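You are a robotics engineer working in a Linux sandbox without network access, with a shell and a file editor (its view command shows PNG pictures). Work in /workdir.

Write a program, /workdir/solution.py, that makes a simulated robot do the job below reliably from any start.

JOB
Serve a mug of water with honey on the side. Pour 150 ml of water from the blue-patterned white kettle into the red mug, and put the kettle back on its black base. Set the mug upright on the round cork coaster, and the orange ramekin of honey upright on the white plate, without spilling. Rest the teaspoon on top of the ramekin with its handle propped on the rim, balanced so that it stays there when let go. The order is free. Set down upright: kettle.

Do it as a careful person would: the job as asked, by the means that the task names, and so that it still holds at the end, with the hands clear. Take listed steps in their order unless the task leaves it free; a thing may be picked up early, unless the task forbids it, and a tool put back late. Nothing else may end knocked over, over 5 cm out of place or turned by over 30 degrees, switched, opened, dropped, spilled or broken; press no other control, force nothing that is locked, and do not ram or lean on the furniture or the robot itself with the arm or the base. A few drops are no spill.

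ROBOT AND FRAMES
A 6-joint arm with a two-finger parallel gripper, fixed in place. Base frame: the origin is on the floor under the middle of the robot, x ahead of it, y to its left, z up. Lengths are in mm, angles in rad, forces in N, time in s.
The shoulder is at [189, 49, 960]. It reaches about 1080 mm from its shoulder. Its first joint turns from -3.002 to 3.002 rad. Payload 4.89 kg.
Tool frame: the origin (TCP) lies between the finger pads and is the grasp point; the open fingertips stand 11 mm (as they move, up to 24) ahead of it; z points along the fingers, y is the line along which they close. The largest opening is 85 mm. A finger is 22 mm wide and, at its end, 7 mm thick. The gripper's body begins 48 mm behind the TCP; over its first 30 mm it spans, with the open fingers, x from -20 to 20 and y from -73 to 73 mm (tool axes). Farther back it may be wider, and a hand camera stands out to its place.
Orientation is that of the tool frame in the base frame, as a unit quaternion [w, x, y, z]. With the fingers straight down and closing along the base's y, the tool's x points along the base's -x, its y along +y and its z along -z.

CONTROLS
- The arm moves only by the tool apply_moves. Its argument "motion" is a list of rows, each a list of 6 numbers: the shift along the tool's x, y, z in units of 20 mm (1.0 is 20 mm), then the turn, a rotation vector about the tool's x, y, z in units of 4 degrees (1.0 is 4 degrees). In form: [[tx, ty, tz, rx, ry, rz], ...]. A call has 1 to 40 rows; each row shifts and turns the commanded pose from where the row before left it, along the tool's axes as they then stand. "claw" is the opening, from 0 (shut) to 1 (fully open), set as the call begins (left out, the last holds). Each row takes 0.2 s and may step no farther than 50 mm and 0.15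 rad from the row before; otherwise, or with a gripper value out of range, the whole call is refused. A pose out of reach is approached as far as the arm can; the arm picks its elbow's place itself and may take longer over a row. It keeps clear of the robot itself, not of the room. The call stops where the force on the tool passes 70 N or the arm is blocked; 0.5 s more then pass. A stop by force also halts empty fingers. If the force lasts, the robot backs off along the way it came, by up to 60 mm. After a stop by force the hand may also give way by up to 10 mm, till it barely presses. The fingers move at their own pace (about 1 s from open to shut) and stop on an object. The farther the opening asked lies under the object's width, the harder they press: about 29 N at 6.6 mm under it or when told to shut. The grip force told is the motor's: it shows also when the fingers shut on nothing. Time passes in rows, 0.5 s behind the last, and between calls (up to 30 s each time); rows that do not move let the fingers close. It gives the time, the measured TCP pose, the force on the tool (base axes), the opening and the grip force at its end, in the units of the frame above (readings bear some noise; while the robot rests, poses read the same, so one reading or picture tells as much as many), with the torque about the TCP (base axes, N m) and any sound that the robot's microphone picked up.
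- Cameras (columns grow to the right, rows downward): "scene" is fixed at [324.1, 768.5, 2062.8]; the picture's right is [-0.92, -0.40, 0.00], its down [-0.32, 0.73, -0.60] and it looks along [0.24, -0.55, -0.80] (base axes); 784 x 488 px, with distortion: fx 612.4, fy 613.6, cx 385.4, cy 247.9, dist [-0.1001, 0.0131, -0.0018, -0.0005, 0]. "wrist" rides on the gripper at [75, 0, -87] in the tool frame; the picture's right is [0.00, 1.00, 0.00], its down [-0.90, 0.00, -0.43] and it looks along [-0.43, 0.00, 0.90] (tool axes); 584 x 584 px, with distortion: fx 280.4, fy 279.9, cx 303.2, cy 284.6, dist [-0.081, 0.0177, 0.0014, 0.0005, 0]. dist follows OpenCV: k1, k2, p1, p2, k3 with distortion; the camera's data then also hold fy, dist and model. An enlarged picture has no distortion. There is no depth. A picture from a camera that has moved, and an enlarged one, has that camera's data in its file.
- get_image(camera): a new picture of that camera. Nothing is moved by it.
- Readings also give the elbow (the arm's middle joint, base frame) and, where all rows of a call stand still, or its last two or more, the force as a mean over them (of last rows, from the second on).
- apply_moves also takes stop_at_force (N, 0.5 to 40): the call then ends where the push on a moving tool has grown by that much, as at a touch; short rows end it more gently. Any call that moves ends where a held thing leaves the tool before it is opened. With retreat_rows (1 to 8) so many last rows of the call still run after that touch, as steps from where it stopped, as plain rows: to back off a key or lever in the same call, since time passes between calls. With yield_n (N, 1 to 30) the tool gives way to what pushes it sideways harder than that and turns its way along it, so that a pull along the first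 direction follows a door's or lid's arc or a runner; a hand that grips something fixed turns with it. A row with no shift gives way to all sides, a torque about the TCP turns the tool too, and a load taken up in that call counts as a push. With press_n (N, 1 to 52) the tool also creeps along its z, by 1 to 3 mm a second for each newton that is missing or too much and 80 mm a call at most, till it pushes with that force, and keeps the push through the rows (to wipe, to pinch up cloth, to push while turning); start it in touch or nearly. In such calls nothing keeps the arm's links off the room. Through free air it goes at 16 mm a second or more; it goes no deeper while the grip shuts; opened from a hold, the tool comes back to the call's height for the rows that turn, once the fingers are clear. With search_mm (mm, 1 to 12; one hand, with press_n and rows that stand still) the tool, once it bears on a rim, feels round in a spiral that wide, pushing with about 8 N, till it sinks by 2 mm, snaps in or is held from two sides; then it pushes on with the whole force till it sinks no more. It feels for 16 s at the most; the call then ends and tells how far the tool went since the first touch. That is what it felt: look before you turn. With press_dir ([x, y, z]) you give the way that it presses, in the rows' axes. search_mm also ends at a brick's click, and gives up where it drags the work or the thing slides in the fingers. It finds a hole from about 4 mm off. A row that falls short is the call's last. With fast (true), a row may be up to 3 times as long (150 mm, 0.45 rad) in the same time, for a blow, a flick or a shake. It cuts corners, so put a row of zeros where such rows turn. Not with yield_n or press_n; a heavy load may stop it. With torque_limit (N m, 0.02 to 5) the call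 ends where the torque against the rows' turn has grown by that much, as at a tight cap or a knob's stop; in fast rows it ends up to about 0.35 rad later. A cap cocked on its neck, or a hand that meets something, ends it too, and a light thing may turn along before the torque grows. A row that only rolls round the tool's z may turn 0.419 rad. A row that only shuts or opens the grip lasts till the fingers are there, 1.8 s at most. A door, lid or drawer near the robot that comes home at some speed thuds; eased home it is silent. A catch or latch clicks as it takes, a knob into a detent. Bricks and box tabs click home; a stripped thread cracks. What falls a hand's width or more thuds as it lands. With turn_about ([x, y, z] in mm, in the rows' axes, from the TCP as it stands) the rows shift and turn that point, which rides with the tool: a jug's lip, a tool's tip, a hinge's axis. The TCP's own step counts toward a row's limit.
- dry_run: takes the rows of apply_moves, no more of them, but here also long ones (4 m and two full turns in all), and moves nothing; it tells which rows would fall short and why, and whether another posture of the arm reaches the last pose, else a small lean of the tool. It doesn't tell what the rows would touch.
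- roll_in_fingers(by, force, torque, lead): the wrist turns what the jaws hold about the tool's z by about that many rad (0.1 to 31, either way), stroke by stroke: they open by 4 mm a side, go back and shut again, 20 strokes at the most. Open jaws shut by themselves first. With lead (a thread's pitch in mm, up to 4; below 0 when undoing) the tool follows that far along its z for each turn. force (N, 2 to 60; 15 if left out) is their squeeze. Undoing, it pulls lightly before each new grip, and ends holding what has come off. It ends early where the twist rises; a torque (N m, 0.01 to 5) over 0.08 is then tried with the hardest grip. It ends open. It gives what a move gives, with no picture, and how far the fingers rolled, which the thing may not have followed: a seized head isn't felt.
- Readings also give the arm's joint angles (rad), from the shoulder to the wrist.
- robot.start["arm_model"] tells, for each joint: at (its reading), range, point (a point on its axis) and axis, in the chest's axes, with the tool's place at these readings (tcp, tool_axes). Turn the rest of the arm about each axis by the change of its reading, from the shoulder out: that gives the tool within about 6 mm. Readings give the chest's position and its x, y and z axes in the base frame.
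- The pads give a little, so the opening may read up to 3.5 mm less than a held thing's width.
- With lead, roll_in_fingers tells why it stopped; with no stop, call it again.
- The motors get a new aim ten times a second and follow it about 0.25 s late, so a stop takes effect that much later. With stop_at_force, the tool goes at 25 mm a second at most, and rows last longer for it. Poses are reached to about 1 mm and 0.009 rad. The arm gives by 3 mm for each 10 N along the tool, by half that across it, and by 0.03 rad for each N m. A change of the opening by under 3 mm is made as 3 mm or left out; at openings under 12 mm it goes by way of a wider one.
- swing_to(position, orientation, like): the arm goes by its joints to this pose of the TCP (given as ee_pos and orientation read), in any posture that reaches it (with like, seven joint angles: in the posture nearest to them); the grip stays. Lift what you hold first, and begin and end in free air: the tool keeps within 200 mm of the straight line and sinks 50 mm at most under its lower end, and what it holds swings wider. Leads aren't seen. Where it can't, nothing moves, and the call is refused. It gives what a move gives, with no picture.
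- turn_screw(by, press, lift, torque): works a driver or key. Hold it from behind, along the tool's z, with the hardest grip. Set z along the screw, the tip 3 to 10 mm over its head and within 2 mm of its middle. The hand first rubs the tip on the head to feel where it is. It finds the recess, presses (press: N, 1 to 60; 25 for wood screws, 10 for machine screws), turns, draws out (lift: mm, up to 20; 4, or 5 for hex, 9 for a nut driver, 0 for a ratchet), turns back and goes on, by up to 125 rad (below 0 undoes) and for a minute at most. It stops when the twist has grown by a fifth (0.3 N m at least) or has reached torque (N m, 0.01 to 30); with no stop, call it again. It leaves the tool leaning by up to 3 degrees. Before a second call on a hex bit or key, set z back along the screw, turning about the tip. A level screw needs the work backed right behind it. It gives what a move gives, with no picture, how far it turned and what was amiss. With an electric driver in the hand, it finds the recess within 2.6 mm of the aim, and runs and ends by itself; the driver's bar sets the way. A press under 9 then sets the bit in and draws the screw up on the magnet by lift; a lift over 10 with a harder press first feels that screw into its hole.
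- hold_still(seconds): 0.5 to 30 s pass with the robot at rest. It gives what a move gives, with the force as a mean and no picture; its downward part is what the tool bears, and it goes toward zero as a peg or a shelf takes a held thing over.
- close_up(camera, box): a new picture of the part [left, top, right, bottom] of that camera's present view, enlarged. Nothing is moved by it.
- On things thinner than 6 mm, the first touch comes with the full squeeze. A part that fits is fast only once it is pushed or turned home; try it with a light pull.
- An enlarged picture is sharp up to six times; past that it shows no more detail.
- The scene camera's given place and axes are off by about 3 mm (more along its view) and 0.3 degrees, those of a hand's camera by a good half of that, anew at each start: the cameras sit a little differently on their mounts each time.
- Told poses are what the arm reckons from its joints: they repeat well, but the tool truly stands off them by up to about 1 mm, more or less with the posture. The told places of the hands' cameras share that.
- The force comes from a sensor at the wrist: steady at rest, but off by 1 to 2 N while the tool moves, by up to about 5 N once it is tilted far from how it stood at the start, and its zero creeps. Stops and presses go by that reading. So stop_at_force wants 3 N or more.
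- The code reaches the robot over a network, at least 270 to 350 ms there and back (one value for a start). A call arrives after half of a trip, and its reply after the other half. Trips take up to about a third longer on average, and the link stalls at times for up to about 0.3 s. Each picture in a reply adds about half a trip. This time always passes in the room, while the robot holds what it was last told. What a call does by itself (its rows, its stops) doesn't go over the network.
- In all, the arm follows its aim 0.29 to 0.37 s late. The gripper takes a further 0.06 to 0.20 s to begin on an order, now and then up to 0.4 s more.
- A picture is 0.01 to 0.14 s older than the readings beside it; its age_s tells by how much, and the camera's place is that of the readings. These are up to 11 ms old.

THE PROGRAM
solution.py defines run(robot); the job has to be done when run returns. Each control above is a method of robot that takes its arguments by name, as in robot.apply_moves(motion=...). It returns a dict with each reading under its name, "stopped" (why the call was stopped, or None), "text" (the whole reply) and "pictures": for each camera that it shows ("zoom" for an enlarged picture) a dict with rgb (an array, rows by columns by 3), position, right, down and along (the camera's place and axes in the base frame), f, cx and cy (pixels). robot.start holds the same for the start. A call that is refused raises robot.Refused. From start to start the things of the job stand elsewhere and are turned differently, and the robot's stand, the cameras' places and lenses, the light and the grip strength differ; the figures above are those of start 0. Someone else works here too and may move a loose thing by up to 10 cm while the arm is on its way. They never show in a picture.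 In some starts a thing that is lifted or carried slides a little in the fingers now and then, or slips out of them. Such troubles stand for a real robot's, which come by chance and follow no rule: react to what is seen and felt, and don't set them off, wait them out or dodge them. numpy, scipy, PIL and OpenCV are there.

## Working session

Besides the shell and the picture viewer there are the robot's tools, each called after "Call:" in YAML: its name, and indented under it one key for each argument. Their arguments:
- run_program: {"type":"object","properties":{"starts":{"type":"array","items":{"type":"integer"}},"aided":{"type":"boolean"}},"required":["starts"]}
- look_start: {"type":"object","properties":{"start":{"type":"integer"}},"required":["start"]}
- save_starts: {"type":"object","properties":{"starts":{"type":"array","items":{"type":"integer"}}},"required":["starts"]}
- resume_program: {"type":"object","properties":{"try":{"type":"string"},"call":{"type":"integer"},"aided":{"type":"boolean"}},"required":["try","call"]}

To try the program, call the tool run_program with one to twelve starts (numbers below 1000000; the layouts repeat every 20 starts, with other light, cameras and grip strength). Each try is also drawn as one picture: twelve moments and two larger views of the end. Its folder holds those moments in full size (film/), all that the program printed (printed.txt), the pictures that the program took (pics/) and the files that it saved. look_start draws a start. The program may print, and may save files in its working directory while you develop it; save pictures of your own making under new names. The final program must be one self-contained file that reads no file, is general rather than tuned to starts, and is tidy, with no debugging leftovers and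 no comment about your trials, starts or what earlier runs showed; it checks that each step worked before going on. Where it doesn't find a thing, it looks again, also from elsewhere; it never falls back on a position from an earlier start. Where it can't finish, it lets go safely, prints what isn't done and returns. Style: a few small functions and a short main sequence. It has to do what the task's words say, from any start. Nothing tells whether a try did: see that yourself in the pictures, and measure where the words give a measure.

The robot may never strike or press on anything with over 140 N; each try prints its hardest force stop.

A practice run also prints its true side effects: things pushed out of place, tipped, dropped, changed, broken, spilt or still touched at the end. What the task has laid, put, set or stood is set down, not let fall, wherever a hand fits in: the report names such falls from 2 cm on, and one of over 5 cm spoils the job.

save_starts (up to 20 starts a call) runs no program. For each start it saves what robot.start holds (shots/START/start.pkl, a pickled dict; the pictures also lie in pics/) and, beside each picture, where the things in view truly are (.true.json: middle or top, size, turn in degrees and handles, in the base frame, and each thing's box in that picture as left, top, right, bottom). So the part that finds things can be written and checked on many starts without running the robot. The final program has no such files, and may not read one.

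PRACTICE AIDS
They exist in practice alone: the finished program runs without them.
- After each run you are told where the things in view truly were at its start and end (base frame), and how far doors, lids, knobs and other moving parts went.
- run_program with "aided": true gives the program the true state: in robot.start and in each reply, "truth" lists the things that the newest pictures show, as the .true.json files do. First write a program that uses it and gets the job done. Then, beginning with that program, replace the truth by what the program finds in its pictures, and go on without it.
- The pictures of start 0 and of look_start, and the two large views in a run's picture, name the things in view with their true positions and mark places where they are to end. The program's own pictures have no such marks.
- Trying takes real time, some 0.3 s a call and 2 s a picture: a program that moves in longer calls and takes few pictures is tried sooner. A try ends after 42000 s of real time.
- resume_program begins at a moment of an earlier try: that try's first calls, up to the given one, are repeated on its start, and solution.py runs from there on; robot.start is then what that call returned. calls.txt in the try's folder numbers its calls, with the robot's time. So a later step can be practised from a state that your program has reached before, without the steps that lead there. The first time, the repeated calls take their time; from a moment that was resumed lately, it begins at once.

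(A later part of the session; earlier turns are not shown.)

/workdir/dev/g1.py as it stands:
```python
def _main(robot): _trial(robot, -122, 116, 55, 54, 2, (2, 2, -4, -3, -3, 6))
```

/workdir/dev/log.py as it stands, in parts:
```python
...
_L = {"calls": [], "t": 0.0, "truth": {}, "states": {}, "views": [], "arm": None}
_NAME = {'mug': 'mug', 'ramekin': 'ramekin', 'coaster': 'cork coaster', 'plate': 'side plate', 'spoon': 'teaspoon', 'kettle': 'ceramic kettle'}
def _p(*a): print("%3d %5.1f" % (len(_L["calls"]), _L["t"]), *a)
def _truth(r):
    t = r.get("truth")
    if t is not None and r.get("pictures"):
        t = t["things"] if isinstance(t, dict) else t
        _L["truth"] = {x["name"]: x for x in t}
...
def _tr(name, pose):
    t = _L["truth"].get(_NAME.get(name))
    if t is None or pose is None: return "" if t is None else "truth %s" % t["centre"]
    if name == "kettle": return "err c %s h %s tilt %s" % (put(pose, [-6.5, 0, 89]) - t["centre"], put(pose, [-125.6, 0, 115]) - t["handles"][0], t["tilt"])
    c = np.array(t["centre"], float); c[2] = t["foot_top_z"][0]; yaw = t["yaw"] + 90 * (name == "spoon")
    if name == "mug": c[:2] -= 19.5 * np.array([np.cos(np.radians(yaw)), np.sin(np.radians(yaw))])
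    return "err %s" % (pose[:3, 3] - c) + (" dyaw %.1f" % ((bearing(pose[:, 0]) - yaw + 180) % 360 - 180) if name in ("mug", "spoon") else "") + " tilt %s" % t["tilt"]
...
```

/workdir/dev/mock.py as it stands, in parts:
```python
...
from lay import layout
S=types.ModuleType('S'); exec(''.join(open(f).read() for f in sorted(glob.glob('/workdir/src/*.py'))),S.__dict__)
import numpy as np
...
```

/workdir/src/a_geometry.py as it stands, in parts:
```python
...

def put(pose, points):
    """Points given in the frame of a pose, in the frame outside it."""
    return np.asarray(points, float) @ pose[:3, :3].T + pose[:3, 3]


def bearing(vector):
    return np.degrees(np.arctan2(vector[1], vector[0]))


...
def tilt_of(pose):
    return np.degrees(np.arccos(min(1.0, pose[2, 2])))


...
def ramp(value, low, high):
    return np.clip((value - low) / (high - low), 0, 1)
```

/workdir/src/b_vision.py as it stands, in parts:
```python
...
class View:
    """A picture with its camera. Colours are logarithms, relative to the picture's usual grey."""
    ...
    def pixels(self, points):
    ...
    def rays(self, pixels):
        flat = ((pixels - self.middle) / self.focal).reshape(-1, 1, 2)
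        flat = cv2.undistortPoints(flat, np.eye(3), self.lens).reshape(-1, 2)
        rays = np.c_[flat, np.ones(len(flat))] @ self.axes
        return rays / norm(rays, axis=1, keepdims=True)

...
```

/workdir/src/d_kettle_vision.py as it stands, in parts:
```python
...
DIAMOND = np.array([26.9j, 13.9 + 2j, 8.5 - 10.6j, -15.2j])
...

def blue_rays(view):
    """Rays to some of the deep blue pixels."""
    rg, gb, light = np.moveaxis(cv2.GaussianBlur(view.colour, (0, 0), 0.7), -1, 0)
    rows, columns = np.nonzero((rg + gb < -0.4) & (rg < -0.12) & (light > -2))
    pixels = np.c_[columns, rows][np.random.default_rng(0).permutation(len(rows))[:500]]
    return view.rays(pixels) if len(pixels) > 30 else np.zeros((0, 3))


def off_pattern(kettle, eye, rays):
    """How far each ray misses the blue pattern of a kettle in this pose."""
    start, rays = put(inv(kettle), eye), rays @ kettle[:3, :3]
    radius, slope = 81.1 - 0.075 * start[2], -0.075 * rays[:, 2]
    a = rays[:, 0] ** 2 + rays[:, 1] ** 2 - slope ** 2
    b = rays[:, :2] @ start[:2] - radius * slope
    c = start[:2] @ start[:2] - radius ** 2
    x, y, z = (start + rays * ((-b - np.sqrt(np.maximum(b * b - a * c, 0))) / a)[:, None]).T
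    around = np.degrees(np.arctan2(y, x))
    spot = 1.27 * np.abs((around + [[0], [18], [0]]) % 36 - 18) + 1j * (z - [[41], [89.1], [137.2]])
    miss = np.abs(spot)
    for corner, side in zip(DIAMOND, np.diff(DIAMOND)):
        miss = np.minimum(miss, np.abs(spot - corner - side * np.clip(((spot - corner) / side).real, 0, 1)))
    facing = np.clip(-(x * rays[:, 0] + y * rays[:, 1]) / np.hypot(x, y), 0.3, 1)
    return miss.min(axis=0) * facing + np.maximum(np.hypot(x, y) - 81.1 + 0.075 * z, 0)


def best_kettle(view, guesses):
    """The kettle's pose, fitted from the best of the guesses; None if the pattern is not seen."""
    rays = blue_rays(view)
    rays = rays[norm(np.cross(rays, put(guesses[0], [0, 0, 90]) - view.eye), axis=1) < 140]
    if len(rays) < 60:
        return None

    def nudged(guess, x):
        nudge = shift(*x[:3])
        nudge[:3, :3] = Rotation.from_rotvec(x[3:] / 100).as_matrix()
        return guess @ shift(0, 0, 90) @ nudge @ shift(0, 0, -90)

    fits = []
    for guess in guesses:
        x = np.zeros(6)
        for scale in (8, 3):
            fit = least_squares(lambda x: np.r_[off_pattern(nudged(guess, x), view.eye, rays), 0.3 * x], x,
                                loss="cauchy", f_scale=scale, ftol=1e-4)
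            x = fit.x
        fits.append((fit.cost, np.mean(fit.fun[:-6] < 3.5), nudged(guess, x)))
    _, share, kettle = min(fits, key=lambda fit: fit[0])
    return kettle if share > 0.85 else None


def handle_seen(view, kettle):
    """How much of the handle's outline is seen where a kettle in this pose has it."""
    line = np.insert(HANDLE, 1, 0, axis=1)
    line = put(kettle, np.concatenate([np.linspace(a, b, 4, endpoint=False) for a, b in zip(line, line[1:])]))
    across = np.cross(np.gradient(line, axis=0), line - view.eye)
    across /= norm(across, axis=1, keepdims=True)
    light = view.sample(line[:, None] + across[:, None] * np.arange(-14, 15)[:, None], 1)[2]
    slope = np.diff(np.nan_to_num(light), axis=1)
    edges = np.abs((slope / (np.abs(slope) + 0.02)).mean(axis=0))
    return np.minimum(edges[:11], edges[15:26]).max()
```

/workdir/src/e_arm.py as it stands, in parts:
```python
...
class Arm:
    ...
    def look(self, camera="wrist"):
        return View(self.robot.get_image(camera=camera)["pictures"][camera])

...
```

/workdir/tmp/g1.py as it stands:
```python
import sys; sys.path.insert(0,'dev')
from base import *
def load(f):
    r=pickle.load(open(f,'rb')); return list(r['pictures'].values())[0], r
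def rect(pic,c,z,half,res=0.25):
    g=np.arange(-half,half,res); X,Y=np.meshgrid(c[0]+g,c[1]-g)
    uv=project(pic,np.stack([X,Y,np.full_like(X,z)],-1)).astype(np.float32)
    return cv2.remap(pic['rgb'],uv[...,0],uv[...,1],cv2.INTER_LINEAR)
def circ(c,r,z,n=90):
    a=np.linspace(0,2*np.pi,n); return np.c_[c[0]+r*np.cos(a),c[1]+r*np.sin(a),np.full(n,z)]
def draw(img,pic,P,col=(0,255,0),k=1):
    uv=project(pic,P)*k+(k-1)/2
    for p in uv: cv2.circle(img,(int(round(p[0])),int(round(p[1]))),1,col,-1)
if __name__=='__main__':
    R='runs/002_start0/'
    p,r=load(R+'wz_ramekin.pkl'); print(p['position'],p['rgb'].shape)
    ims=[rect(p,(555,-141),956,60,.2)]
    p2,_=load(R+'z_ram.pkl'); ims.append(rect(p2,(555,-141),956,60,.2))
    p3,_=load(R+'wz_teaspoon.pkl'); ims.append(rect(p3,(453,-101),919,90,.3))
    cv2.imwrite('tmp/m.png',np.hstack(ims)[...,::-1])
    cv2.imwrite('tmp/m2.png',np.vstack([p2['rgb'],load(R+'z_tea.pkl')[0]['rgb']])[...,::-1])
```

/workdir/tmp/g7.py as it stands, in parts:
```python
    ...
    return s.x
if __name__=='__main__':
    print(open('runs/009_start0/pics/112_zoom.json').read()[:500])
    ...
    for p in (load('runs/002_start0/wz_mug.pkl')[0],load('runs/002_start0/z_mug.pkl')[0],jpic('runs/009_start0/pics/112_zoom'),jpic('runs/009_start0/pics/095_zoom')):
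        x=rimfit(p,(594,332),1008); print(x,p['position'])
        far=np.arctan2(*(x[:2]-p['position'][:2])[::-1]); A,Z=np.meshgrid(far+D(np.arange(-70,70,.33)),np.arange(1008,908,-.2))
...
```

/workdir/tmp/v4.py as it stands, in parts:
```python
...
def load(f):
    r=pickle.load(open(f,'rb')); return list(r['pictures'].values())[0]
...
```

```bash
cd /workdir; cat tmp/g7.py | head -30; python3 - <<'EOF'
import re
s=open('/workdir/src/d_kettle_vision.py').read()
old=s[s.index('def best_kettle'):s.index('def handle_seen')]
new='''def best_kettle(view, guesses, pivot, doubt):
    """The kettle's pose, fitted from the best of the guesses; None if the pattern is not seen.

    The doubt is how far a guess may be off: in mm along the kettle's axes, and in degrees around them at the pivot.
    """
    rays = blue_rays(view)
    rays = rays[norm(np.cross(rays, put(guesses[0], [0, 0, 90]) - view.eye), axis=1) < 140]
    if len(rays) < 60:
        return None

    def nudged(guess, x):
        nudge = shift(*(x * doubt)[:3])
        nudge[:3, :3] = Rotation.from_rotvec((x * doubt)[3:], degrees=True).as_matrix()
        return guess @ shift(*pivot) @ nudge @ shift(*-pivot)

    def misfit(x, guess, scale):
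        miss = off_pattern(nudged(guess, x), view.eye, rays)
        return np.r_[scale * np.sqrt(np.log1p((miss / scale) ** 2) * 20 / len(rays)), x]

    fits = []
    for guess in guesses:
        x = least_squares(misfit, np.zeros(6), args=(guess, 8), ftol=1e-3).x
        fit = least_squares(misfit, x, args=(guess, 3), ftol=1e-4)
        fits.append((fit.cost, nudged(guess, fit.x)))
    kettle = min(fits, key=lambda fit: fit[0])[1]
    return kettle if np.mean(off_pattern(kettle, view.eye, rays) < 3.5) > 0.85 else None


'''
open('/workdir/src/d_kettle_vision.py','w').write(s.replace(old,new))
EOF
cat > tmp/k1.py <<'EOF'
import sys,pickle,glob,types,json,time
S=types.ModuleType('S'); exec(''.join(open(f).read() for f in sorted(glob.glob('/workdir/src/*.py'))),S.__dict__)
import numpy as np, cv2
from scipy.spatial.transform import Rotation
np.set_printoptions(suppress=True,precision=1,linewidth=200)
shift,spin,inv,norm,put=S.shift,S.spin,S.inv,S.norm,S.put
def views(run):
    """(hand pose, picture, truth, gap, in_hand before) for each wrist picture of a run"""
    L=pickle.load(open(f'/workdir/{run}/log.pkl','rb')); files=sorted(glob.glob(f'/workdir/{run}/pics/*_wrist.png')); out=[]
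    calls=[(i,c) for i,c in enumerate(L['calls']) if c[0]=='get_image' and c[1]['camera']=='wrist']
    metas=[np.array(json.load(open(f[:-3]+'json'))['position']) for f in files]; j=len(files)-1
    for i,c in reversed(calls):
        p=dict(c[2]['pictures']['wrist'])
        while j>=0 and norm(metas[j]-p['position'])>.2: j-=1
        if j<0: break
        p['rgb']=cv2.imread(files[j])[...,::-1]; st=L['states'][i]; t=c[2].get('truth'); t=t['things'] if isinstance(t,dict) else t or []
        out.append((i+1,st,p,{x['name']:x for x in t},files[j])); j-=1
    return out[::-1]
def describe(k,hand,T):
    if k is None: return 'None'
    h=inv(k)@hand; t=T.get('ceramic kettle')
    return 'tilt %.1f tcp %s phi %.1f psi %.1f lean %.1f'%(S.tilt_of(k),h[:3,3],np.degrees(np.arctan2(h[2,0],-h[2,1])),S.bearing(h[:,2])+90,-np.degrees(np.arcsin(h[2,2])))+(' err c %s h %s tilt %s'%(put(k,[-6.5,0,89])-t['centre'],put(k,[-125.6,0,115])-t['handles'][0],t['tilt']) if t else '')
if __name__=='__main__':
    inh=None
    for n,st,p,T,f in views(sys.argv[1]):
        if st['held']!='kettle' and st['in_hand'] is None: continue
        if inh is None: inh=st['in_hand']
        v=S.View(p); t0=time.time(); hand=st['pose']
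        k=S.best_kettle(v,[hand@spin('z',t)@inh for t in (0,8,-8,16,-16,24,-24)],inv(inh)[:3,3],np.array([2,2,4,4,6,4]))
        print(n,len(S.blue_rays(v)),describe(k,hand,T),'%.1fs'%(time.time()-t0))
        if k is not None: inh=inv(hand)@k
EOF
python3 tmp/k1.py runs/012_start0; python3 tmp/k1.py runs/011_start0
```

```text
import sys,json; sys.path.insert(0,'dev'); sys.path.insert(0,'tmp')
from g1 import *
from scipy.optimize import least_squares
np.set_printoptions(suppress=True,precision=2,linewidth=200)
def jpic(f):
    j=json.load(open(f+'.json')); j=j.get('camera',j) if isinstance(j.get('camera'),dict) else j
    p={k:(np.array(v) if isinstance(v,list) else v) for k,v in j.items()}; p['rgb']=cv2.imread(f+'.png')[...,::-1].copy(); return p
def samp(pic,P):
    uv=project(pic,P).astype(np.float32); return cv2.remap(pic['rgb'].astype(np.float32),uv[...,0],uv[...,1],cv2.INTER_LINEAR)
def ring(pic,c,z,rs,n=72):
    a=np.arange(n)*2*np.pi/n; return samp(pic,np.stack([c[0]+rs[None]*np.cos(a)[:,None],c[1]+rs[None]*np.sin(a)[:,None],np.full((n,len(rs)),z)],-1)),a
def rimfit(pic,c,z):
    c=np.array(c,float)
    for _ in range(4):
        rs=np.arange(26,44,.1); S,a=ring(pic,c,z,rs); f=np.log((S[...,0]+4)/(S[...,1]+4))
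        r=rs[np.argmax(f>0.35,1)]; P=np.c_[c[0]+r*np.cos(a),c[1]+r*np.sin(a)]
        s=least_squares(lambda x:np.linalg.norm(P-x[:2],axis=1)-x[2],[*c,36],loss='cauchy',f_scale=.3); c=s.x[:2]
    return s.x
if __name__=='__main__':
    print(open('runs/009_start0/pics/112_zoom.json').read()[:500])
    ims=[]
    for p in (load('runs/002_start0/wz_mug.pkl')[0],load('runs/002_start0/z_mug.pkl')[0],jpic('runs/009_start0/pics/112_zoom'),jpic('runs/009_start0/pics/095_zoom')):
        x=rimfit(p,(594,332),1008); print(x,p['position'])
        far=np.arctan2(*(x[:2]-p['position'][:2])[::-1]); A,Z=np.meshgrid(far+D(np.arange(-70,70,.33)),np.arange(1008,908,-.2))
        im=samp(p,np.stack([x[0]+x[2]*np.cos(A),x[1]+x[2]*np.sin(A),Z],-1)).astype(np.uint8)
        for d in range(0,100,10): cv2.line(im,(0,d*5),(15,d*5),(0,255,0)); cv2.putText(im,str(d),(18,d*5+4),0,.4,(0,255,0))
        ims.append(im)
    cv2.imwrite('tmp/m.png',np.hstack(ims)[...,::-1])
5 500 tilt 0.1 tcp [-121.     1.8  115.5] phi 57.2 psi 4.9 lean -0.0 err c [-0.5 -0.7  0.1] h [-1.8 -1.2 -0.1] tilt 0 0.1s
7 500 tilt 1.5 tcp [-120.8    1.5  115.2] phi 56.1 psi 3.5 lean -1.2 err c [ 0.1 -1.   0.4] h [-2.1 -0.7 -0.3] tilt 1 0.2s
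9 500 tilt 2.3 tcp [-120.5    2.1  114.7] phi 55.2 psi 6.1 lean -0.0 err c [-2.1 -0.6  0.1] h [-2.2 -2.   0.9] tilt 2 0.2s
11 500 tilt 3.3 tcp [-120.8    2.4  114.9] phi 54.9 psi 8.0 lean 0.7 err c [-1.1  0.1  0.2] h [-0.9 -1.6  0. ] tilt 3 0.2s
13 500 tilt 1.4 tcp [-121.2    1.3  114.6] phi 54.9 psi 3.7 lean -1.5 err c [-0.2 -1.1  0.5] h [-2.2 -0.2  0.1] tilt 2 0.2s
15 500 tilt 1.2 tcp [-120.9    0.9  113.9] phi 53.9 psi 0.9 lean -3.2 err c [ 0.1 -1.7 -0.6] h [-2.2 -0.7  0.7] tilt 1 0.2s
17 500 tilt 1.4 tcp [-120.6    0.4  114.5] phi 54.2 psi -3.0 lean -5.2 err c [ 1.3 -2.6  0.2] h [-2.3  0.2 -0.8] tilt 2 0.2s
19 500 tilt 2.8 tcp [-120.1    2.2  113.8] phi 53.1 psi 2.7 lean -1.9 err c [-2.7  0.4 -0.5] h [-1.9 -2.8  1. ] tilt 2 0.2s
21 500 tilt 28.4 tcp [-120.1    1.6  113.5] phi 53.9 psi 1.1 lean -1.9 err c [-1.2  0.5  1.4] h [-1.3 -1.7  1.9] tilt 29 0.2s
23 500 tilt 40.2 tcp [-120.9    1.8  110.5] phi 59.6 psi 1.2 lean -1.7 err c [-0.8  0.1  1.2] h [-0.2 -1.2  1.9] tilt 40 0.2s
25 500 tilt 40.8 tcp [-121.1    2.7  109.6] phi 59.3 psi 5.2 lean -0.1 err c [-1.6 -0.6  1.6] h [ 0.8 -1.   2.9] tilt 40 0.2s
27 500 tilt 39.4 tcp [-121.5    2.8  110.2] phi 60.9 psi 9.7 lean 1.8 err c [-0.5  1.4  2. ] h [ 0.7 -1.5  1.4] tilt 40 0.1s
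29 500 tilt 43.2 tcp [-123.3    2.1  110.3] phi 66.2 psi 10.9 lean 18.8 err c [36.6 13.2 20.8] h [-3.3 -0.3  0.4] tilt 39 0.2s
31 500 tilt 27.9 tcp [-123.5   -0.   119.5] phi 78.2 psi 9.4 lean 18.8 err c [20.5 24.3 25.9] h [-1.6 -4.1 -7.4] tilt 39 0.2s
5 500 tilt 0.6 tcp [-121.5    5.8   98.2] phi 45.1 psi 4.5 lean -0.3 err c [ 0.2 -2.2 -0.3] h [-1.7 -0.6 -0.2] tilt 1 0.2s
7 500 tilt 2.7 tcp [-120.9    6.3   97.9] phi 44.8 psi 2.8 lean -0.6 err c [-0.3 -1.   0.5] h [-1.4 -0.9  0.2] tilt 3 0.1s
9 500 tilt 2.7 tcp [-120.2    6.4   97.9] phi 44.9 psi 1.2 lean -0.7 err c [-0.2 -0.9 -0.2] h [-1.6 -1.5  0.2] tilt 3 0.2s
11 500 tilt 2.4 tcp [-119.7    7.1   97.4] phi 44.3 psi 1.9 lean -0.6 err c [-2.9  0.5 -0.1] h [-1.8 -2.2  1.3] tilt 3 0.2s
13 500 tilt 2.5 tcp [-119.5    6.4   97.5] phi 44.5 psi -0.6 lean -1.3 err c [-2.2 -0.3 -0.4] h [-0.8 -2.1  0.7] tilt 3 0.2s
15 500 tilt 2.3 tcp [-119.4    6.8   96.5] phi 44.0 psi 1.1 lean -1.0 err c [-2.4  0.7 -0.4] h [-1.1 -2.8  1.6] tilt 3 0.2s
17 500 None 0.5s
```

```bash
cd /workdir; python3 - <<'EOF'
s=open('/workdir/src/d_kettle_vision.py').read()
old=s[s.index('def blue_rays'):s.index('def off_pattern')]
new='''def coloured_rays(view):
    """Rays to an even sample of the deep blue pixels, and of the pale ones."""
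    rg, gb, light = np.moveaxis(cv2.GaussianBlur(view.colour, (0, 0), 0.7), -1, 0)
    blue = (rg + gb < -0.4) & (rg < -0.12) & (light > -2)
    pale = (rg + gb > -0.15) & (light > -0.9)
    drawn = np.random.default_rng(0).random(blue.shape) < min(500 / (blue.sum() + 1), 0.3)
    return [view.rays(np.argwhere(drawn & kind)[:, ::-1]) for kind in (blue, pale)]


'''
s=s.replace(old,new)
old=s[s.index('    rays = blue_rays(view)\n    rays = rays[norm'):s.index('def handle_seen')]
new='''    middle = put(guesses[0], [0, 0, 90]) - view.eye
    blue, pale = (rays[norm(np.cross(rays, middle), axis=1) < 140] for rays in coloured_rays(view))
    if len(blue) < 60:
        return None

    def nudged(guess, x):
        nudge = shift(*(x * doubt)[:3])
        nudge[:3, :3] = Rotation.from_rotvec((x * doubt)[3:], degrees=True).as_matrix()
        return guess @ shift(*pivot) @ nudge @ shift(*-pivot)

    def misfit(x, guess, scale):
        miss = off_pattern(nudged(guess, x), view.eye, blue)
        return np.r_[scale * np.sqrt(np.log1p((miss / scale) ** 2) * 30 / len(blue)), x]

    def fitted(guess):
        rough = least_squares(misfit, np.zeros(6), args=(guess, 8), ftol=1e-3).x
        return nudged(guess, least_squares(misfit, rough, args=(guess, 3), ftol=1e-4).x)

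    def agreement(kettle):
        """High if the blue lies on the pattern, and nothing pale does."""
        miss = off_pattern(kettle, view.eye, blue)
        right, wrong = np.sum(miss < 1), np.sum(off_pattern(kettle, view.eye, pale) < 1)
        return np.mean(miss < 3) * right / (right + wrong + 1)

    kettle = max(map(fitted, guesses), key=agreement)
    global AGREE; AGREE = agreement(kettle)
    return kettle if agreement(kettle) > 0.6 else None


'''
s=s.replace(old,new)
open('/workdir/src/d_kettle_vision.py','w').write(s)
s=open('/workdir/src/b_vision.py').read()
s=s.replace('''        flat = ((pixels - self.middle) / self.focal).reshape(-1, 1, 2)
''','''        if not len(pixels):
            return np.zeros((0, 3))
        flat = ((pixels - self.middle) / self.focal).reshape(-1, 1, 2)
''')
open('/workdir/src/b_vision.py','w').write(s)
s=open('tmp/k1.py').read()
s=s[:s.index("        k=S.best_kettle(")]+'''        piv=inv(inh)[:3,3]; k0=hand@inh
        def g(p,h):
            m=np.eye(4); m[:3,:3]=Rotation.from_rotvec([.7*h,p,.7*h],degrees=True).as_matrix(); return k0@shift(*piv)@m@shift(*-piv)
        k=S.best_kettle(v,[g(p,h) for p in (0,-12,12,-24,24) for h in (0,12,-12)],piv,np.array([2,2,4,6,8,6]))
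        print(n,[len(r) for r in S.coloured_rays(v)],'%.2f'%S.AGREE,describe(k,hand,T),'%.1fs'%(time.time()-t0))
        if k is not None: inh=inv(hand)@k
'''
open('tmp/k1.py','w').write(s)
EOF
python3 tmp/k1.py runs/012_start0; python3 tmp/k1.py runs/011_start0
```

```text
5 [512, 45544] 0.59 None 0.5s
7 [478, 48302] 0.52 None 0.5s
9 [531, 48168] 0.52 None 0.6s
11 [517, 48824] 0.50 None 0.5s
13 [473, 50576] 0.46 None 0.7s
15 [465, 53785] 0.43 None 0.5s
17 [462, 66351] 0.46 None 0.5s
19 [494, 54218] 0.45 None 0.7s
21 [477, 69555] 0.39 None 0.5s
23 [477, 35707] 0.51 None 0.4s
25 [506, 33771] 0.52 None 0.4s
27 [515, 28690] 0.54 None 0.5s
29 [475, 32050] 0.60 tilt 38.9 tcp [-121.     2.4  109.9] phi 60.6 psi -5.7 lean -6.0 err c [-1.1 -0.8  0.6] h [-0.1 -1.1  1.6] tilt 39 0.4s
31 [505, 32000] 0.52 None 0.5s
5 [469, 40780] 0.53 None 0.5s
7 [479, 40794] 0.59 None 0.5s
9 [480, 38183] 0.58 None 0.4s
11 [476, 39741] 0.54 None 0.5s
13 [490, 39524] 0.56 None 0.4s
15 [481, 40833] 0.57 None 0.5s
17 [463, 52069] 0.11 None 0.8s
```

```bash
cd /workdir; cat > tmp/k2.py <<'EOF'
from k1 import *
ims=[]
L=pickle.load(open('/workdir/runs/012_start0/log.pkl','rb'))
for n,st,p,T,f in views('runs/012_start0'):
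    if n in (7,21,25):
        v=S.View(p); k=st['pose']@L['states'][n]['in_hand']; im=p['rgb'].copy()
        yy,xx=np.mgrid[:584,:584]; px=np.c_[xx.ravel(),yy.ravel()]; m=S.off_pattern(k,v.eye,v.rays(px)).reshape(584,584)
        im[m<1]=im[m<1]*.5+[127,0,0]; ims.append(cv2.resize(im[250:,:400],None,fx=1.5,fy=1.5))
cv2.imwrite('/workdir/tmp/m.png',np.hstack(ims)[...,::-1])
EOF
cd tmp; python3 k2.py
```

```text
(no output)
```

View /workdir/tmp/m.png

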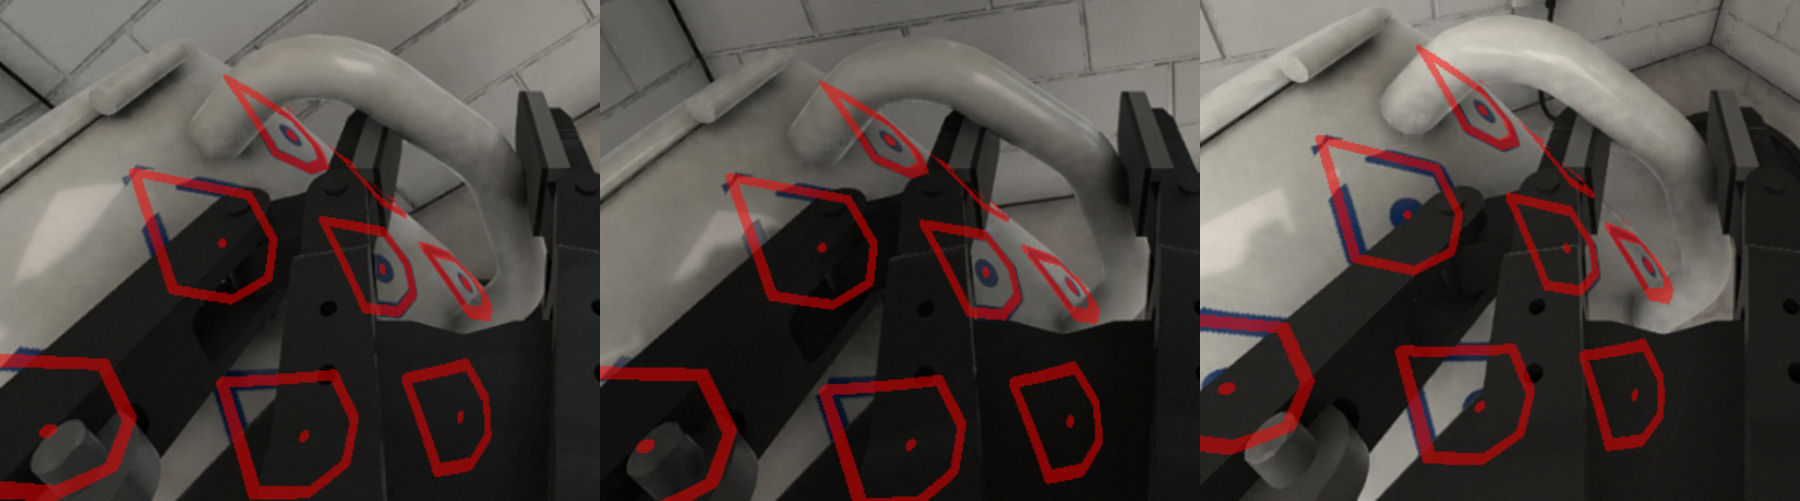

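```bash
cd /workdir; python3 - <<'EOF'
s=open('/workdir/src/d_kettle_vision.py').read()
s=s.replace('''    return miss.min(axis=0) * facing + np.maximum(np.hypot(x, y) - 81.1 + 0.075 * z, 0)
''','''    cut_off = ramp(z, 148, 152)     # the top row lacks its tips
    return np.hypot(miss.min(axis=0) * facing + np.maximum(np.hypot(x, y) - 81.1 + 0.075 * z, 0), cut_off)
''').replace("agreement(kettle) > 0.6","agreement(kettle) > 0.5")
open('/workdir/src/d_kettle_vision.py','w').write(s)
EOF
python3 tmp/k1.py runs/012_start0; python3 tmp/k1.py runs/011_start0; python3 tmp/k1.py runs/010_start0 | head -24
```

```text
5 [512, 45544] 0.74 tilt 1.0 tcp [-120.5    2.6  114.4] phi 56.4 psi 3.5 lean -0.8 err c [-2.5  0.6 -0.5] h [-1.5 -2.2  1. ] tilt 0 0.5s
7 [478, 48302] 0.66 tilt 1.9 tcp [-120.4    2.7  114.1] phi 55.4 psi 1.9 lean -1.9 err c [-1.9  0.2  0.1] h [-1.6 -2.   0.8] tilt 1 0.5s
9 [531, 48168] 0.67 tilt 2.9 tcp [-120.     3.4  113.5] phi 54.6 psi 4.1 lean -0.6 err c [-4.4  1.2  0. ] h [-1.6 -3.5  2.1] tilt 2 0.5s
11 [517, 48824] 0.64 tilt 3.4 tcp [-120.4    2.3  113.8] phi 54.5 psi 7.6 lean 0.6 err c [-2.   0.5  0.6] h [-1.2 -1.8  1.1] tilt 3 0.5s
13 [473, 50576] 0.59 tilt 2.3 tcp [-120.4    2.4  113.5] phi 54.3 psi 1.9 lean -2.2 err c [-2.7  0.5  0.6] h [-2.  -1.7  1.2] tilt 2 0.7s
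15 [465, 53785] 0.58 tilt 2.5 tcp [-120.     2.8  112.4] phi 53.2 psi -2.5 lean -4.3 err c [-4.3  1.4 -0.4] h [-1.2 -2.9  2.2] tilt 1 0.5s
17 [462, 66351] 0.60 tilt 3.1 tcp [-119.6    2.4  111.8] phi 52.1 psi -7.3 lean -7.0 err c [-4.9  0.9 -0.9] h [-1. -2.  2.] tilt 2 0.5s
19 [494, 54218] 0.56 tilt 2.5 tcp [-119.9    2.4  113.8] phi 53.4 psi 2.6 lean -1.7 err c [-2.7  0.3  0.1] h [-2.  -3.1  1.1] tilt 2 0.7s
21 [477, 69555] 0.56 tilt 29.1 tcp [-119.7    2.7  113. ] phi 53.3 psi -0.5 lean -2.7 err c [-3.5  1.7  1. ] h [-0.5 -2.7  2.5] tilt 29 0.6s
23 [477, 35707] 0.63 tilt 40.5 tcp [-120.7    1.9  110.2] phi 59.3 psi 0.8 lean -2.3 err c [-1.6 -0.5  1.1] h [-0.1 -1.1  2.2] tilt 40 0.4s
25 [506, 33771] 0.64 tilt 39.8 tcp [-121.3    1.7  110.7] phi 60.3 psi 6.7 lean 0.5 err c [0.5 0.3 1.8] h [-0.4 -1.6  2. ] tilt 40 0.5s
27 [515, 28690] 0.63 tilt 40.1 tcp [-121.9    2.2  110.3] phi 60.3 psi 10.6 lean 1.5 err c [0.4 0.4 0.7] h [-0.  -1.3  1.1] tilt 40 0.5s
29 [475, 32050] 0.65 tilt 41.3 tcp [-120.     1.6  108. ] phi 58.1 psi -5.4 lean -6.9 err c [-0.9 -4.1 -0.4] h [-0.9 -0.3  3.7] tilt 39 0.6s
31 [505, 32000] 0.60 tilt 40.3 tcp [-120.8    2.4  109.1] phi 59.7 psi 1.6 lean -3.1 err c [-2.2 -1.4  0.6] h [-0.1 -0.5  3.4] tilt 39 0.5s
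5 [469, 40780] 0.68 tilt 0.8 tcp [-120.7    6.5   97.2] phi 44.4 psi 3.1 lean -0.7 err c [-1.7 -1.1 -0.6] h [-1.5 -1.6  0.8] tilt 1 0.5s
7 [479, 40794] 0.73 tilt 2.2 tcp [-119.9    7.    96.8] phi 44.1 psi 1.0 lean -0.8 err c [-2.8  0.5  0.1] h [-1.2 -2.1  1.3] tilt 3 0.6s
9 [480, 38183] 0.71 tilt 2.3 tcp [-119.5    7.1   97.2] phi 44.4 psi -0.3 lean -1.1 err c [-2.2  0.2 -0.5] h [-1.  -2.4  0.8] tilt 3 0.5s
11 [476, 39741] 0.70 tilt 2.2 tcp [-119.3    7.1   97.2] phi 44.1 psi 1.5 lean -0.6 err c [-3.7  1.  -0.2] h [-2.  -2.4  1.5] tilt 3 0.5s
13 [490, 39524] 0.67 tilt 2.4 tcp [-119.1    6.4   97.1] phi 44.4 psi -1.1 lean -1.0 err c [-3.2  0.1  0. ] h [-1.  -2.4  1.2] tilt 3 0.5s
15 [481, 40833] 0.72 tilt 2.2 tcp [-119.     6.8   96.5] phi 44.1 psi 0.8 lean -0.8 err c [-3.2  0.9 -0.3] h [-1.4 -3.   1.6] tilt 3 0.5s
17 [463, 52069] 0.11 None 0.8s
17 [487, 28662] 0.04 None 1.1s
23 [159, 73902] 0.02 None 1.0s
25 [26, 74975] 0.02 None 0.0s
27 [2, 75724] 0.02 None 0.0s
29 [2, 75652] 0.02 None 0.0s
31 [0, 76488] 0.02 None 0.0s
41 [226, 74959] 0.03 None 0.6s
43 [27, 73941] 0.03 None 0.0s
46 [15, 72876] 0.03 None 0.0s
51 [507, 29379] 0.09 None 0.6s
56 [520, 28858] 0.08 None 0.7s
58 [498, 29466] 0.10 None 0.8s
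60 [490, 33238] 0.06 None 0.6s
62 [527, 33526] 0.11 None 1.1s
64 [541, 17024] 0.07 None 0.8s
65 [541, 17032] 0.12 None 0.9s
66 [539, 17089] 0.07 None 0.7s
67 [539, 16958] 0.07 None 0.9s
68 [539, 17061] 0.06 None 0.8s
69 [541, 16983] 0.13 None 0.8s
70 [539, 17052] 0.14 None 0.8s
71 [538, 16922] 0.09 None 0.9s
72 [535, 17169] 0.10 None 0.8s
73 [536, 17020] 0.07 None 0.7s
```

```bash
cd /workdir; cat > tmp/k3.py <<'EOF'
from k1 import *
def jpic(f):
    j=json.load(open(f+'.json')); j=j.get('camera',j) if isinstance(j.get('camera'),dict) else j
    p={k:(np.array(v) if isinstance(v,list) else v) for k,v in j.items()}; p['rgb']=cv2.imread(f+'.png')[...,::-1].copy(); return p
if __name__=='__main__':
  ims=[]
  for f in ('060_zoom','066_wrist'):
    p=jpic('/workdir/runs/010_start0/pics/'+f); v=S.View(p,S.View(jpic('/workdir/runs/010_start0/pics/059_wrist')).grey)
    k=S.best_kettle(v,[shift(1034,-35.5,931)@spin('z',36.8)],[0,0,90],np.array([10,10,10,3,3,5])); print(k[:3,3],S.tilt_of(k),S.AGREE)
    c=S.bearing(put(inv(k),v.eye))
    A,Z=np.meshgrid(np.radians(c+np.arange(-70,70,.16)),np.arange(185,-5,-.2)); r=81.1-.075*Z
    P=put(k,np.stack([r*np.cos(A),r*np.sin(A),Z],-1)); uv=v.pixels(P).astype(np.float32); im=cv2.remap(p['rgb'],uv,None,cv2.INTER_LINEAR)
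    d=P.reshape(-1,3)-v.eye; m=S.off_pattern(k,v.eye,d/norm(d,axis=1)[:,None]).reshape(A.shape); im[m<.25]=(255,0,0)
    for z in range(0,190,10): cv2.putText(im,str(z),(2,int((185-z)*5)+4),0,.4,(0,255,0))
    ims.append(im)
  cv2.imwrite('/workdir/tmp/m.png',np.hstack(ims)[...,::-1])
EOF
cd tmp; python3 k3.py
```

```text
Traceback (most recent call last):
  File "/workdir/tmp/k3.py", line 9, in <module>
    k=S.best_kettle(v,[shift(1034,-35.5,931)@spin('z',36.8)],[0,0,90],np.array([10,10,10,3,3,5])); print(k[:3,3],S.tilt_of(k),S.AGREE)
  File "<string>", line 321, in best_kettle
  File "<string>", line 312, in fitted
  File "<string>", line 308, in misfit
  File "<string>", line 305, in nudged
TypeError: bad operand type for unary -: 'list'
```

View /workdir/tmp/m.png

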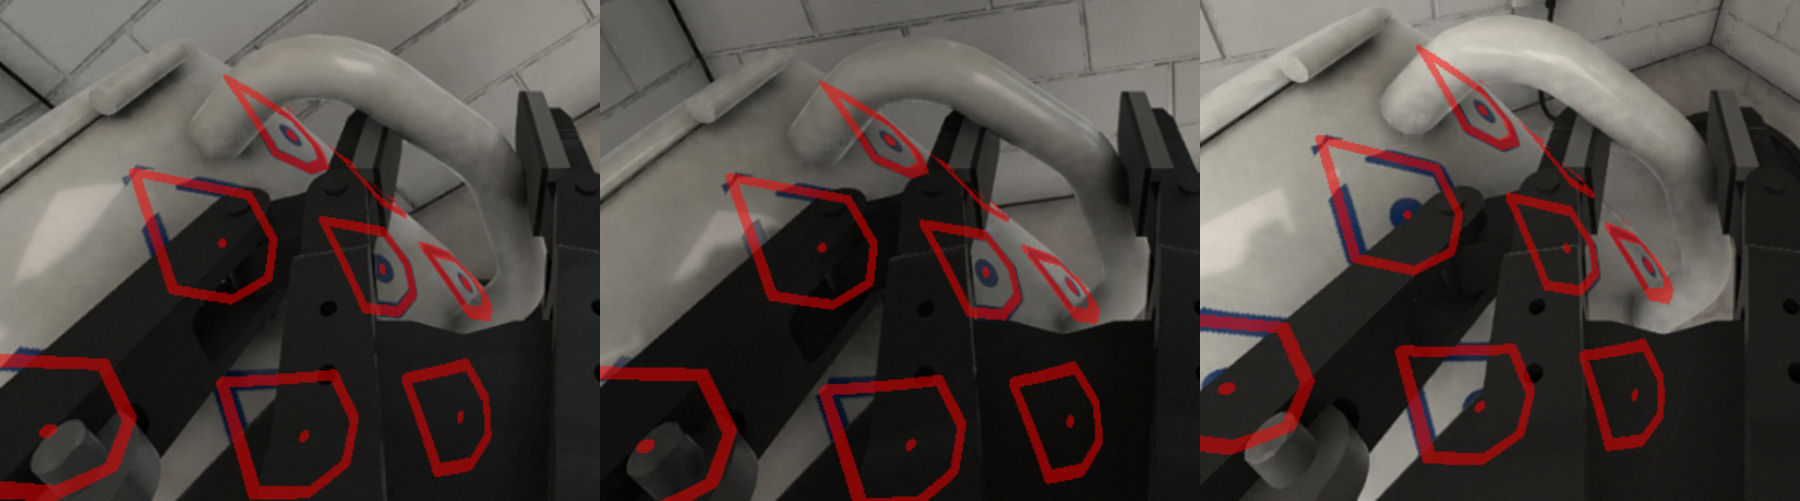

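```bash
cd /workdir/tmp; sed -i 's/,\[0,0,90\],np.array/,np.array([0,0,90]),np.array/' k3.py; python3 k3.py
```

```text
[1033.   -35.2  931. ] 0.10806022097858191 0.7999637225226451
[1032.9  -36.   931.1] 0.3010626612193362 0.8047988757716004
```

View /workdir/tmp/m.png

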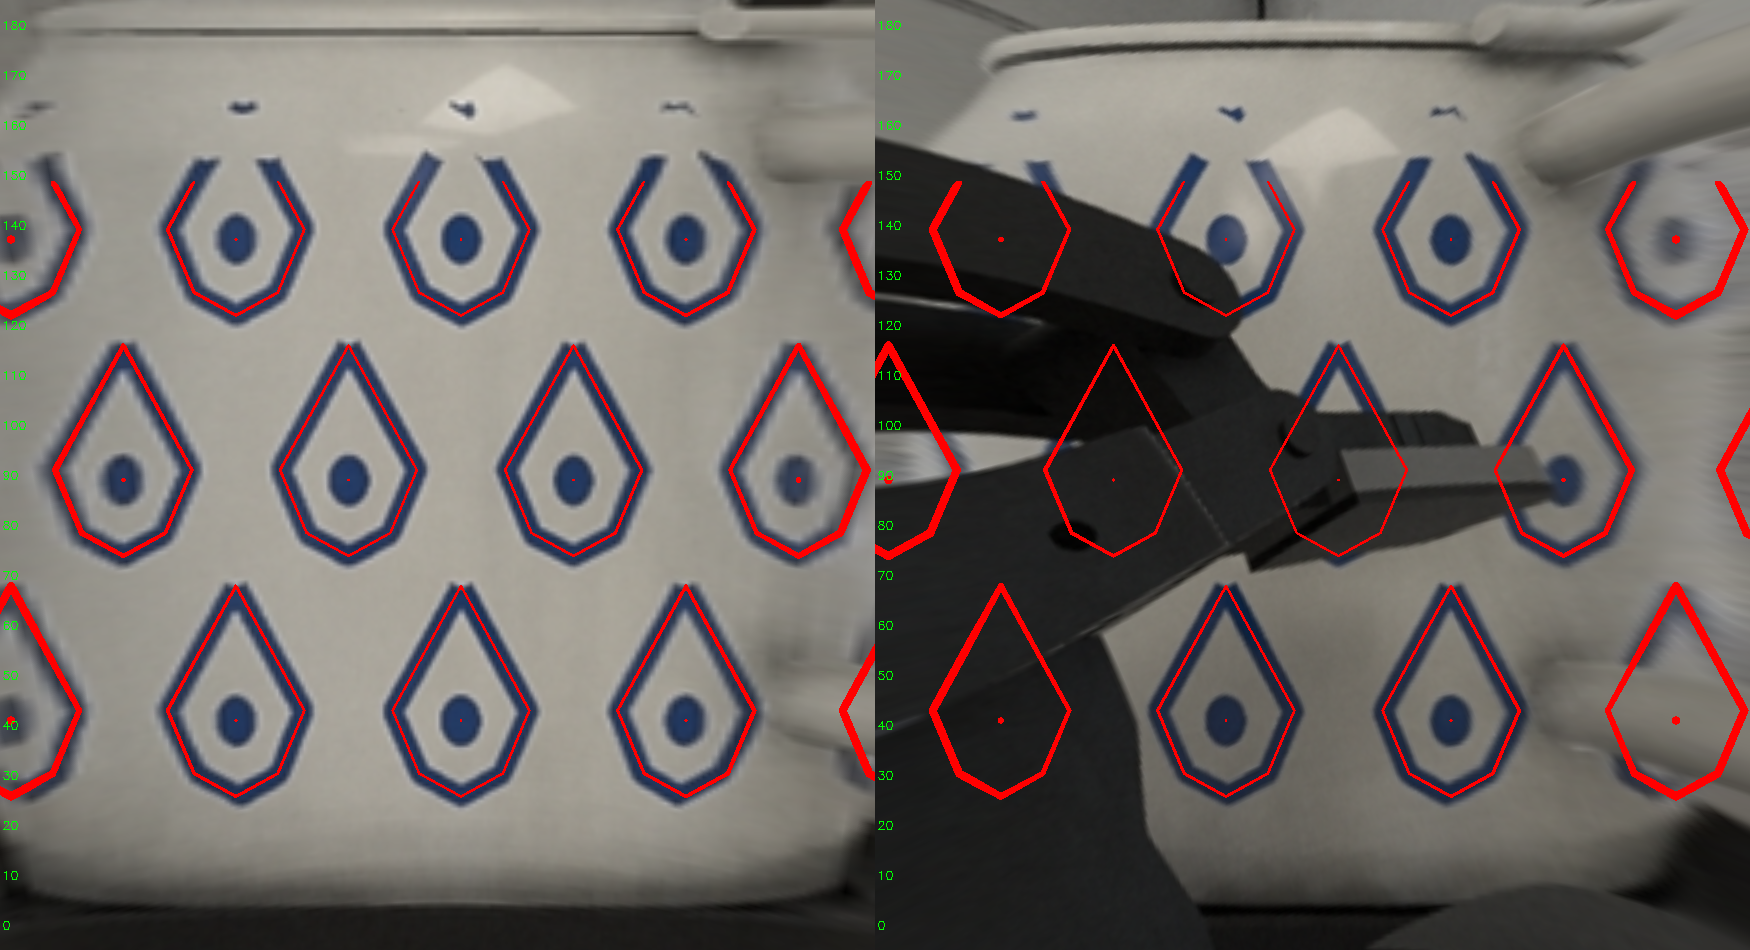

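```bash
cd /workdir; python3 - <<'EOF'
s=open('/workdir/src/d_kettle_vision.py').read()
old=s[s.index('def coloured_rays'):s.index('def handle_seen')]
new='''def coloured_rays(view):
    """Rays to an even sample of the deep blue pixels, of the pale ones beside them, and of all pale ones."""
    rg, gb, light = np.moveaxis(cv2.GaussianBlur(view.colour, (0, 0), 0.7), -1, 0)
    blue = (rg + gb < -0.4) & (rg < -0.12) & (light > -2)
    pale = (rg + gb > -0.15) & (light > -0.9)
    beside = pale & (cv2.dilate(blue.astype(np.uint8), np.ones((7, 7))) > 0)
    drawn = np.random.default_rng(0).random(blue.shape) < min(500 / (blue.sum() + 1), 0.3)
    return [view.rays(np.argwhere(drawn & kind)[:, ::-1]) for kind in (blue, beside, pale)]


def off_pattern(kettle, eye, rays):
    """How far each ray misses the blue pattern of a kettle in this pose; below zero inside it."""
    start, rays = put(inv(kettle), eye), rays @ kettle[:3, :3]
    radius, slope = 81.1 - 0.075 * start[2], -0.075 * rays[:, 2]
    a = rays[:, 0] ** 2 + rays[:, 1] ** 2 - slope ** 2
    b = rays[:, :2] @ start[:2] - radius * slope
    c = start[:2] @ start[:2] - radius ** 2
    x, y, z = (start + rays * ((-b - np.sqrt(np.maximum(b * b - a * c, 0))) / a)[:, None]).T
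    around = np.degrees(np.arctan2(y, x))
    spot = 1.27 * np.abs((around + [[0], [18], [0]]) % 36 - 18) + 1j * (z - [[41], [89.1], [137.2]])
    miss = np.abs(spot) - 4.5
    for corner, side in zip(DIAMOND, np.diff(DIAMOND)):
        miss = np.minimum(miss, np.abs(spot - corner - side * np.clip(((spot - corner) / side).real, 0, 1)) - 1.6)
    miss = miss.min(axis=0)
    miss = np.maximum(miss, 2 * ramp(z, 148, 152) - 2)      # the top row lacks its tips
    facing = np.clip(-(x * rays[:, 0] + y * rays[:, 1]) / np.hypot(x, y), 0.3, 1)
    return miss * facing + np.maximum(np.hypot(x, y) - 81.1 + 0.075 * z, 0)


def best_kettle(view, guesses, pivot, doubt):
    """The kettle's pose, fitted from the best of the guesses; None if the pattern is not seen.

    The doubt is how far a guess may be off: in mm along the kettle's axes, and in degrees around them at the pivot.
    """
    middle = put(guesses[0], [0, 0, 90]) - view.eye
    blue, beside, pale = (rays[norm(np.cross(rays, middle), axis=1) < 140] for rays in coloured_rays(view))
    if len(blue) < 60:
        return None

    def misfit(x, guess, scale, others):
        miss = off_pattern(nudged(guess, pivot, x * doubt), view.eye, np.vstack([blue, others]))
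        miss = np.maximum(np.r_[miss[:len(blue)], -miss[len(blue):]] + 0.3, 0)
        return np.r_[np.sqrt(np.log1p((miss / scale) ** 2) * 200 / len(blue)), x]

    def fitted(guess):
        x = np.zeros(6)
        for scale, others in ((6, beside[:0]), (1.5, beside)):
            x = least_squares(misfit, x, args=(guess, scale, others), ftol=1e-3).x
        return nudged(guess, pivot, x * doubt)

    def agreement(kettle):
        """High if the blue lies on the pattern, and nothing pale does."""
        right = np.sum(off_pattern(kettle, view.eye, blue) < 0.7)
        return right / (len(blue) + np.sum(off_pattern(kettle, view.eye, pale) < -0.3))

    kettle = max(map(fitted, guesses), key=agreement)
    global AGREE; AGREE = agreement(kettle)
    return kettle if agreement(kettle) > 0.5 else None


'''
s=s.replace(old,new)
open('/workdir/src/d_kettle_vision.py','w').write(s)
s=open('/workdir/src/a_geometry.py').read()
s=s.replace('''def put(pose, points):''','''def nudged(pose, pivot, by):
    """The pose shifted along its own axes, and turned by a rotation vector about one of its points."""
    nudge = shift(*np.add(pivot, by[:3]))
    nudge[:3, :3] = Rotation.from_rotvec(by[3:], degrees=True).as_matrix()
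    return pose @ nudge @ shift(*np.negative(pivot))


def put(pose, points):''')
open('/workdir/src/a_geometry.py','w').write(s)
EOF
python3 tmp/k1.py runs/012_start0; python3 tmp/k1.py runs/011_start0
```

```text
5 [512, 334, 45544] 0.93 tilt 0.9 tcp [-120.8    2.4  114.7] phi 56.5 psi 4.1 lean -0.6 err c [-1.7  0.  -0.6] h [-1.5 -1.8  0.7] tilt 0 0.6s
7 [478, 336, 48302] 0.87 tilt 1.8 tcp [-120.8    2.3  114.4] phi 55.4 psi 2.7 lean -1.7 err c [-0.8 -0.5 -0.3] h [-1.6 -1.4  0.5] tilt 1 0.6s
9 [531, 357, 48168] 0.90 tilt 2.4 tcp [-120.5    2.5  114.3] phi 54.7 psi 5.8 lean -0.1 err c [-2.4 -0.5 -0.5] h [-1.9 -2.3  1.3] tilt 2 0.7s
11 [517, 414, 48824] 0.91 tilt 3.6 tcp [-120.8    2.3  114. ] phi 54.4 psi 8.0 lean 0.5 err c [-1.4  0.  -0.1] h [-1.  -1.5  0.9] tilt 3 0.6s
13 [473, 363, 50576] 0.79 tilt 1.7 tcp [-120.8    2.   113.9] phi 54.6 psi 2.7 lean -1.8 err c [-1.5 -0.4  0.5] h [-2.  -1.1  0.7] tilt 2 0.6s
15 [465, 326, 53785] 0.71 tilt 1.5 tcp [-120.3    2.2  113.4] phi 53.9 psi -1.3 lean -3.7 err c [-2.5  0.4 -0.2] h [-1.5 -2.2  1.2] tilt 1 0.6s
17 [462, 304, 66351] 0.83 tilt 2.3 tcp [-120.     2.1  112.8] phi 52.7 psi -6.2 lean -6.3 err c [-3.  -0.  -0.8] h [-1.1 -1.5  1. ] tilt 2 0.7s
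19 [494, 374, 54218] 0.73 tilt 2.7 tcp [-120.2    2.2  113.7] phi 52.9 psi 3.2 lean -1.6 err c [-2.  -0.4 -0.8] h [-1.9 -2.6  1.2] tilt 2 0.7s
21 [477, 360, 69555] 0.85 tilt 29.4 tcp [-120.1    1.8  113.3] phi 53.0 psi 1.1 lean -2.5 err c [-2.1 -0.2  0.1] h [-1.  -1.7  2.1] tilt 29 0.7s
23 [477, 276, 35707] 0.87 tilt 41.2 tcp [-121.1    2.   110.5] phi 58.7 psi 1.0 lean -2.7 err c [-1.2 -1.3 -0.2] h [ 0.  -0.9  1.6] tilt 40 0.5s
25 [506, 319, 33771] 0.91 tilt 41.1 tcp [-121.4    2.2  110.3] phi 59.1 psi 6.2 lean -0.3 err c [-0.4 -1.4  0.4] h [ 0.2 -1.2  2.2] tilt 40 0.5s
27 [515, 298, 28690] 0.93 tilt 41.2 tcp [-121.8    2.9  109.8] phi 59.3 psi 9.8 lean 0.8 err c [-0.7 -0.9 -0.2] h [ 0.8 -0.9  1.4] tilt 40 0.6s
29 [475, 235, 32050] 0.94 tilt 37.8 tcp [-121.4    2.2  111.1] phi 61.9 psi -4.7 lean -4.9 err c [0.9 0.7 1.1] h [-0.4 -1.6  0.5] tilt 39 0.7s
31 [505, 284, 32000] 0.91 tilt 38.9 tcp [-121.4    2.4  110.7] phi 61.1 psi 2.3 lean -2.1 err c [-0.6  0.2  0.8] h [-0.3 -1.2  1.8] tilt 39 0.6s
5 [469, 384, 40780] 0.91 tilt 0.6 tcp [-121.2    6.2   98. ] phi 44.8 psi 3.8 lean -0.5 err c [-0.7 -1.7 -0.8] h [-1.5 -1.1  0. ] tilt 1 0.5s
7 [479, 380, 40794] 0.93 tilt 2.7 tcp [-120.7    6.    98.3] phi 44.9 psi 2.9 lean -0.2 err c [-0.4 -1.1  0.3] h [-1.8 -0.8 -0.1] tilt 3 0.6s
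9 [480, 325, 38183] 0.91 tilt 2.1 tcp [-120.1    6.6   97.7] phi 44.1 psi 0.8 lean -1.4 err c [-0.8 -0.5 -1.7] h [-1.1 -1.6  0.4] tilt 3 0.6s
11 [476, 358, 39741] 0.93 tilt 2.3 tcp [-120.2    6.7   98. ] phi 44.3 psi 2.7 lean -0.4 err c [-2.  -0.2 -0.5] h [-1.8 -1.5  0.8] tilt 3 0.6s
13 [490, 325, 39524] 0.90 tilt 2.2 tcp [-119.6    6.    97.4] phi 44.0 psi -0.1 lean -1.4 err c [-1.9 -0.6 -1.1] h [-1.1 -1.7  0.9] tilt 3 0.6s
15 [481, 384, 40833] 0.93 tilt 3.2 tcp [-120.1    5.8   98.3] phi 45.3 psi 2.8 lean 0.0 err c [-0.4 -0.8  0.5] h [-1.9 -1.6 -0.1] tilt 3 0.5s
17 [463, 549, 52069] 0.23 None 1.0s
```

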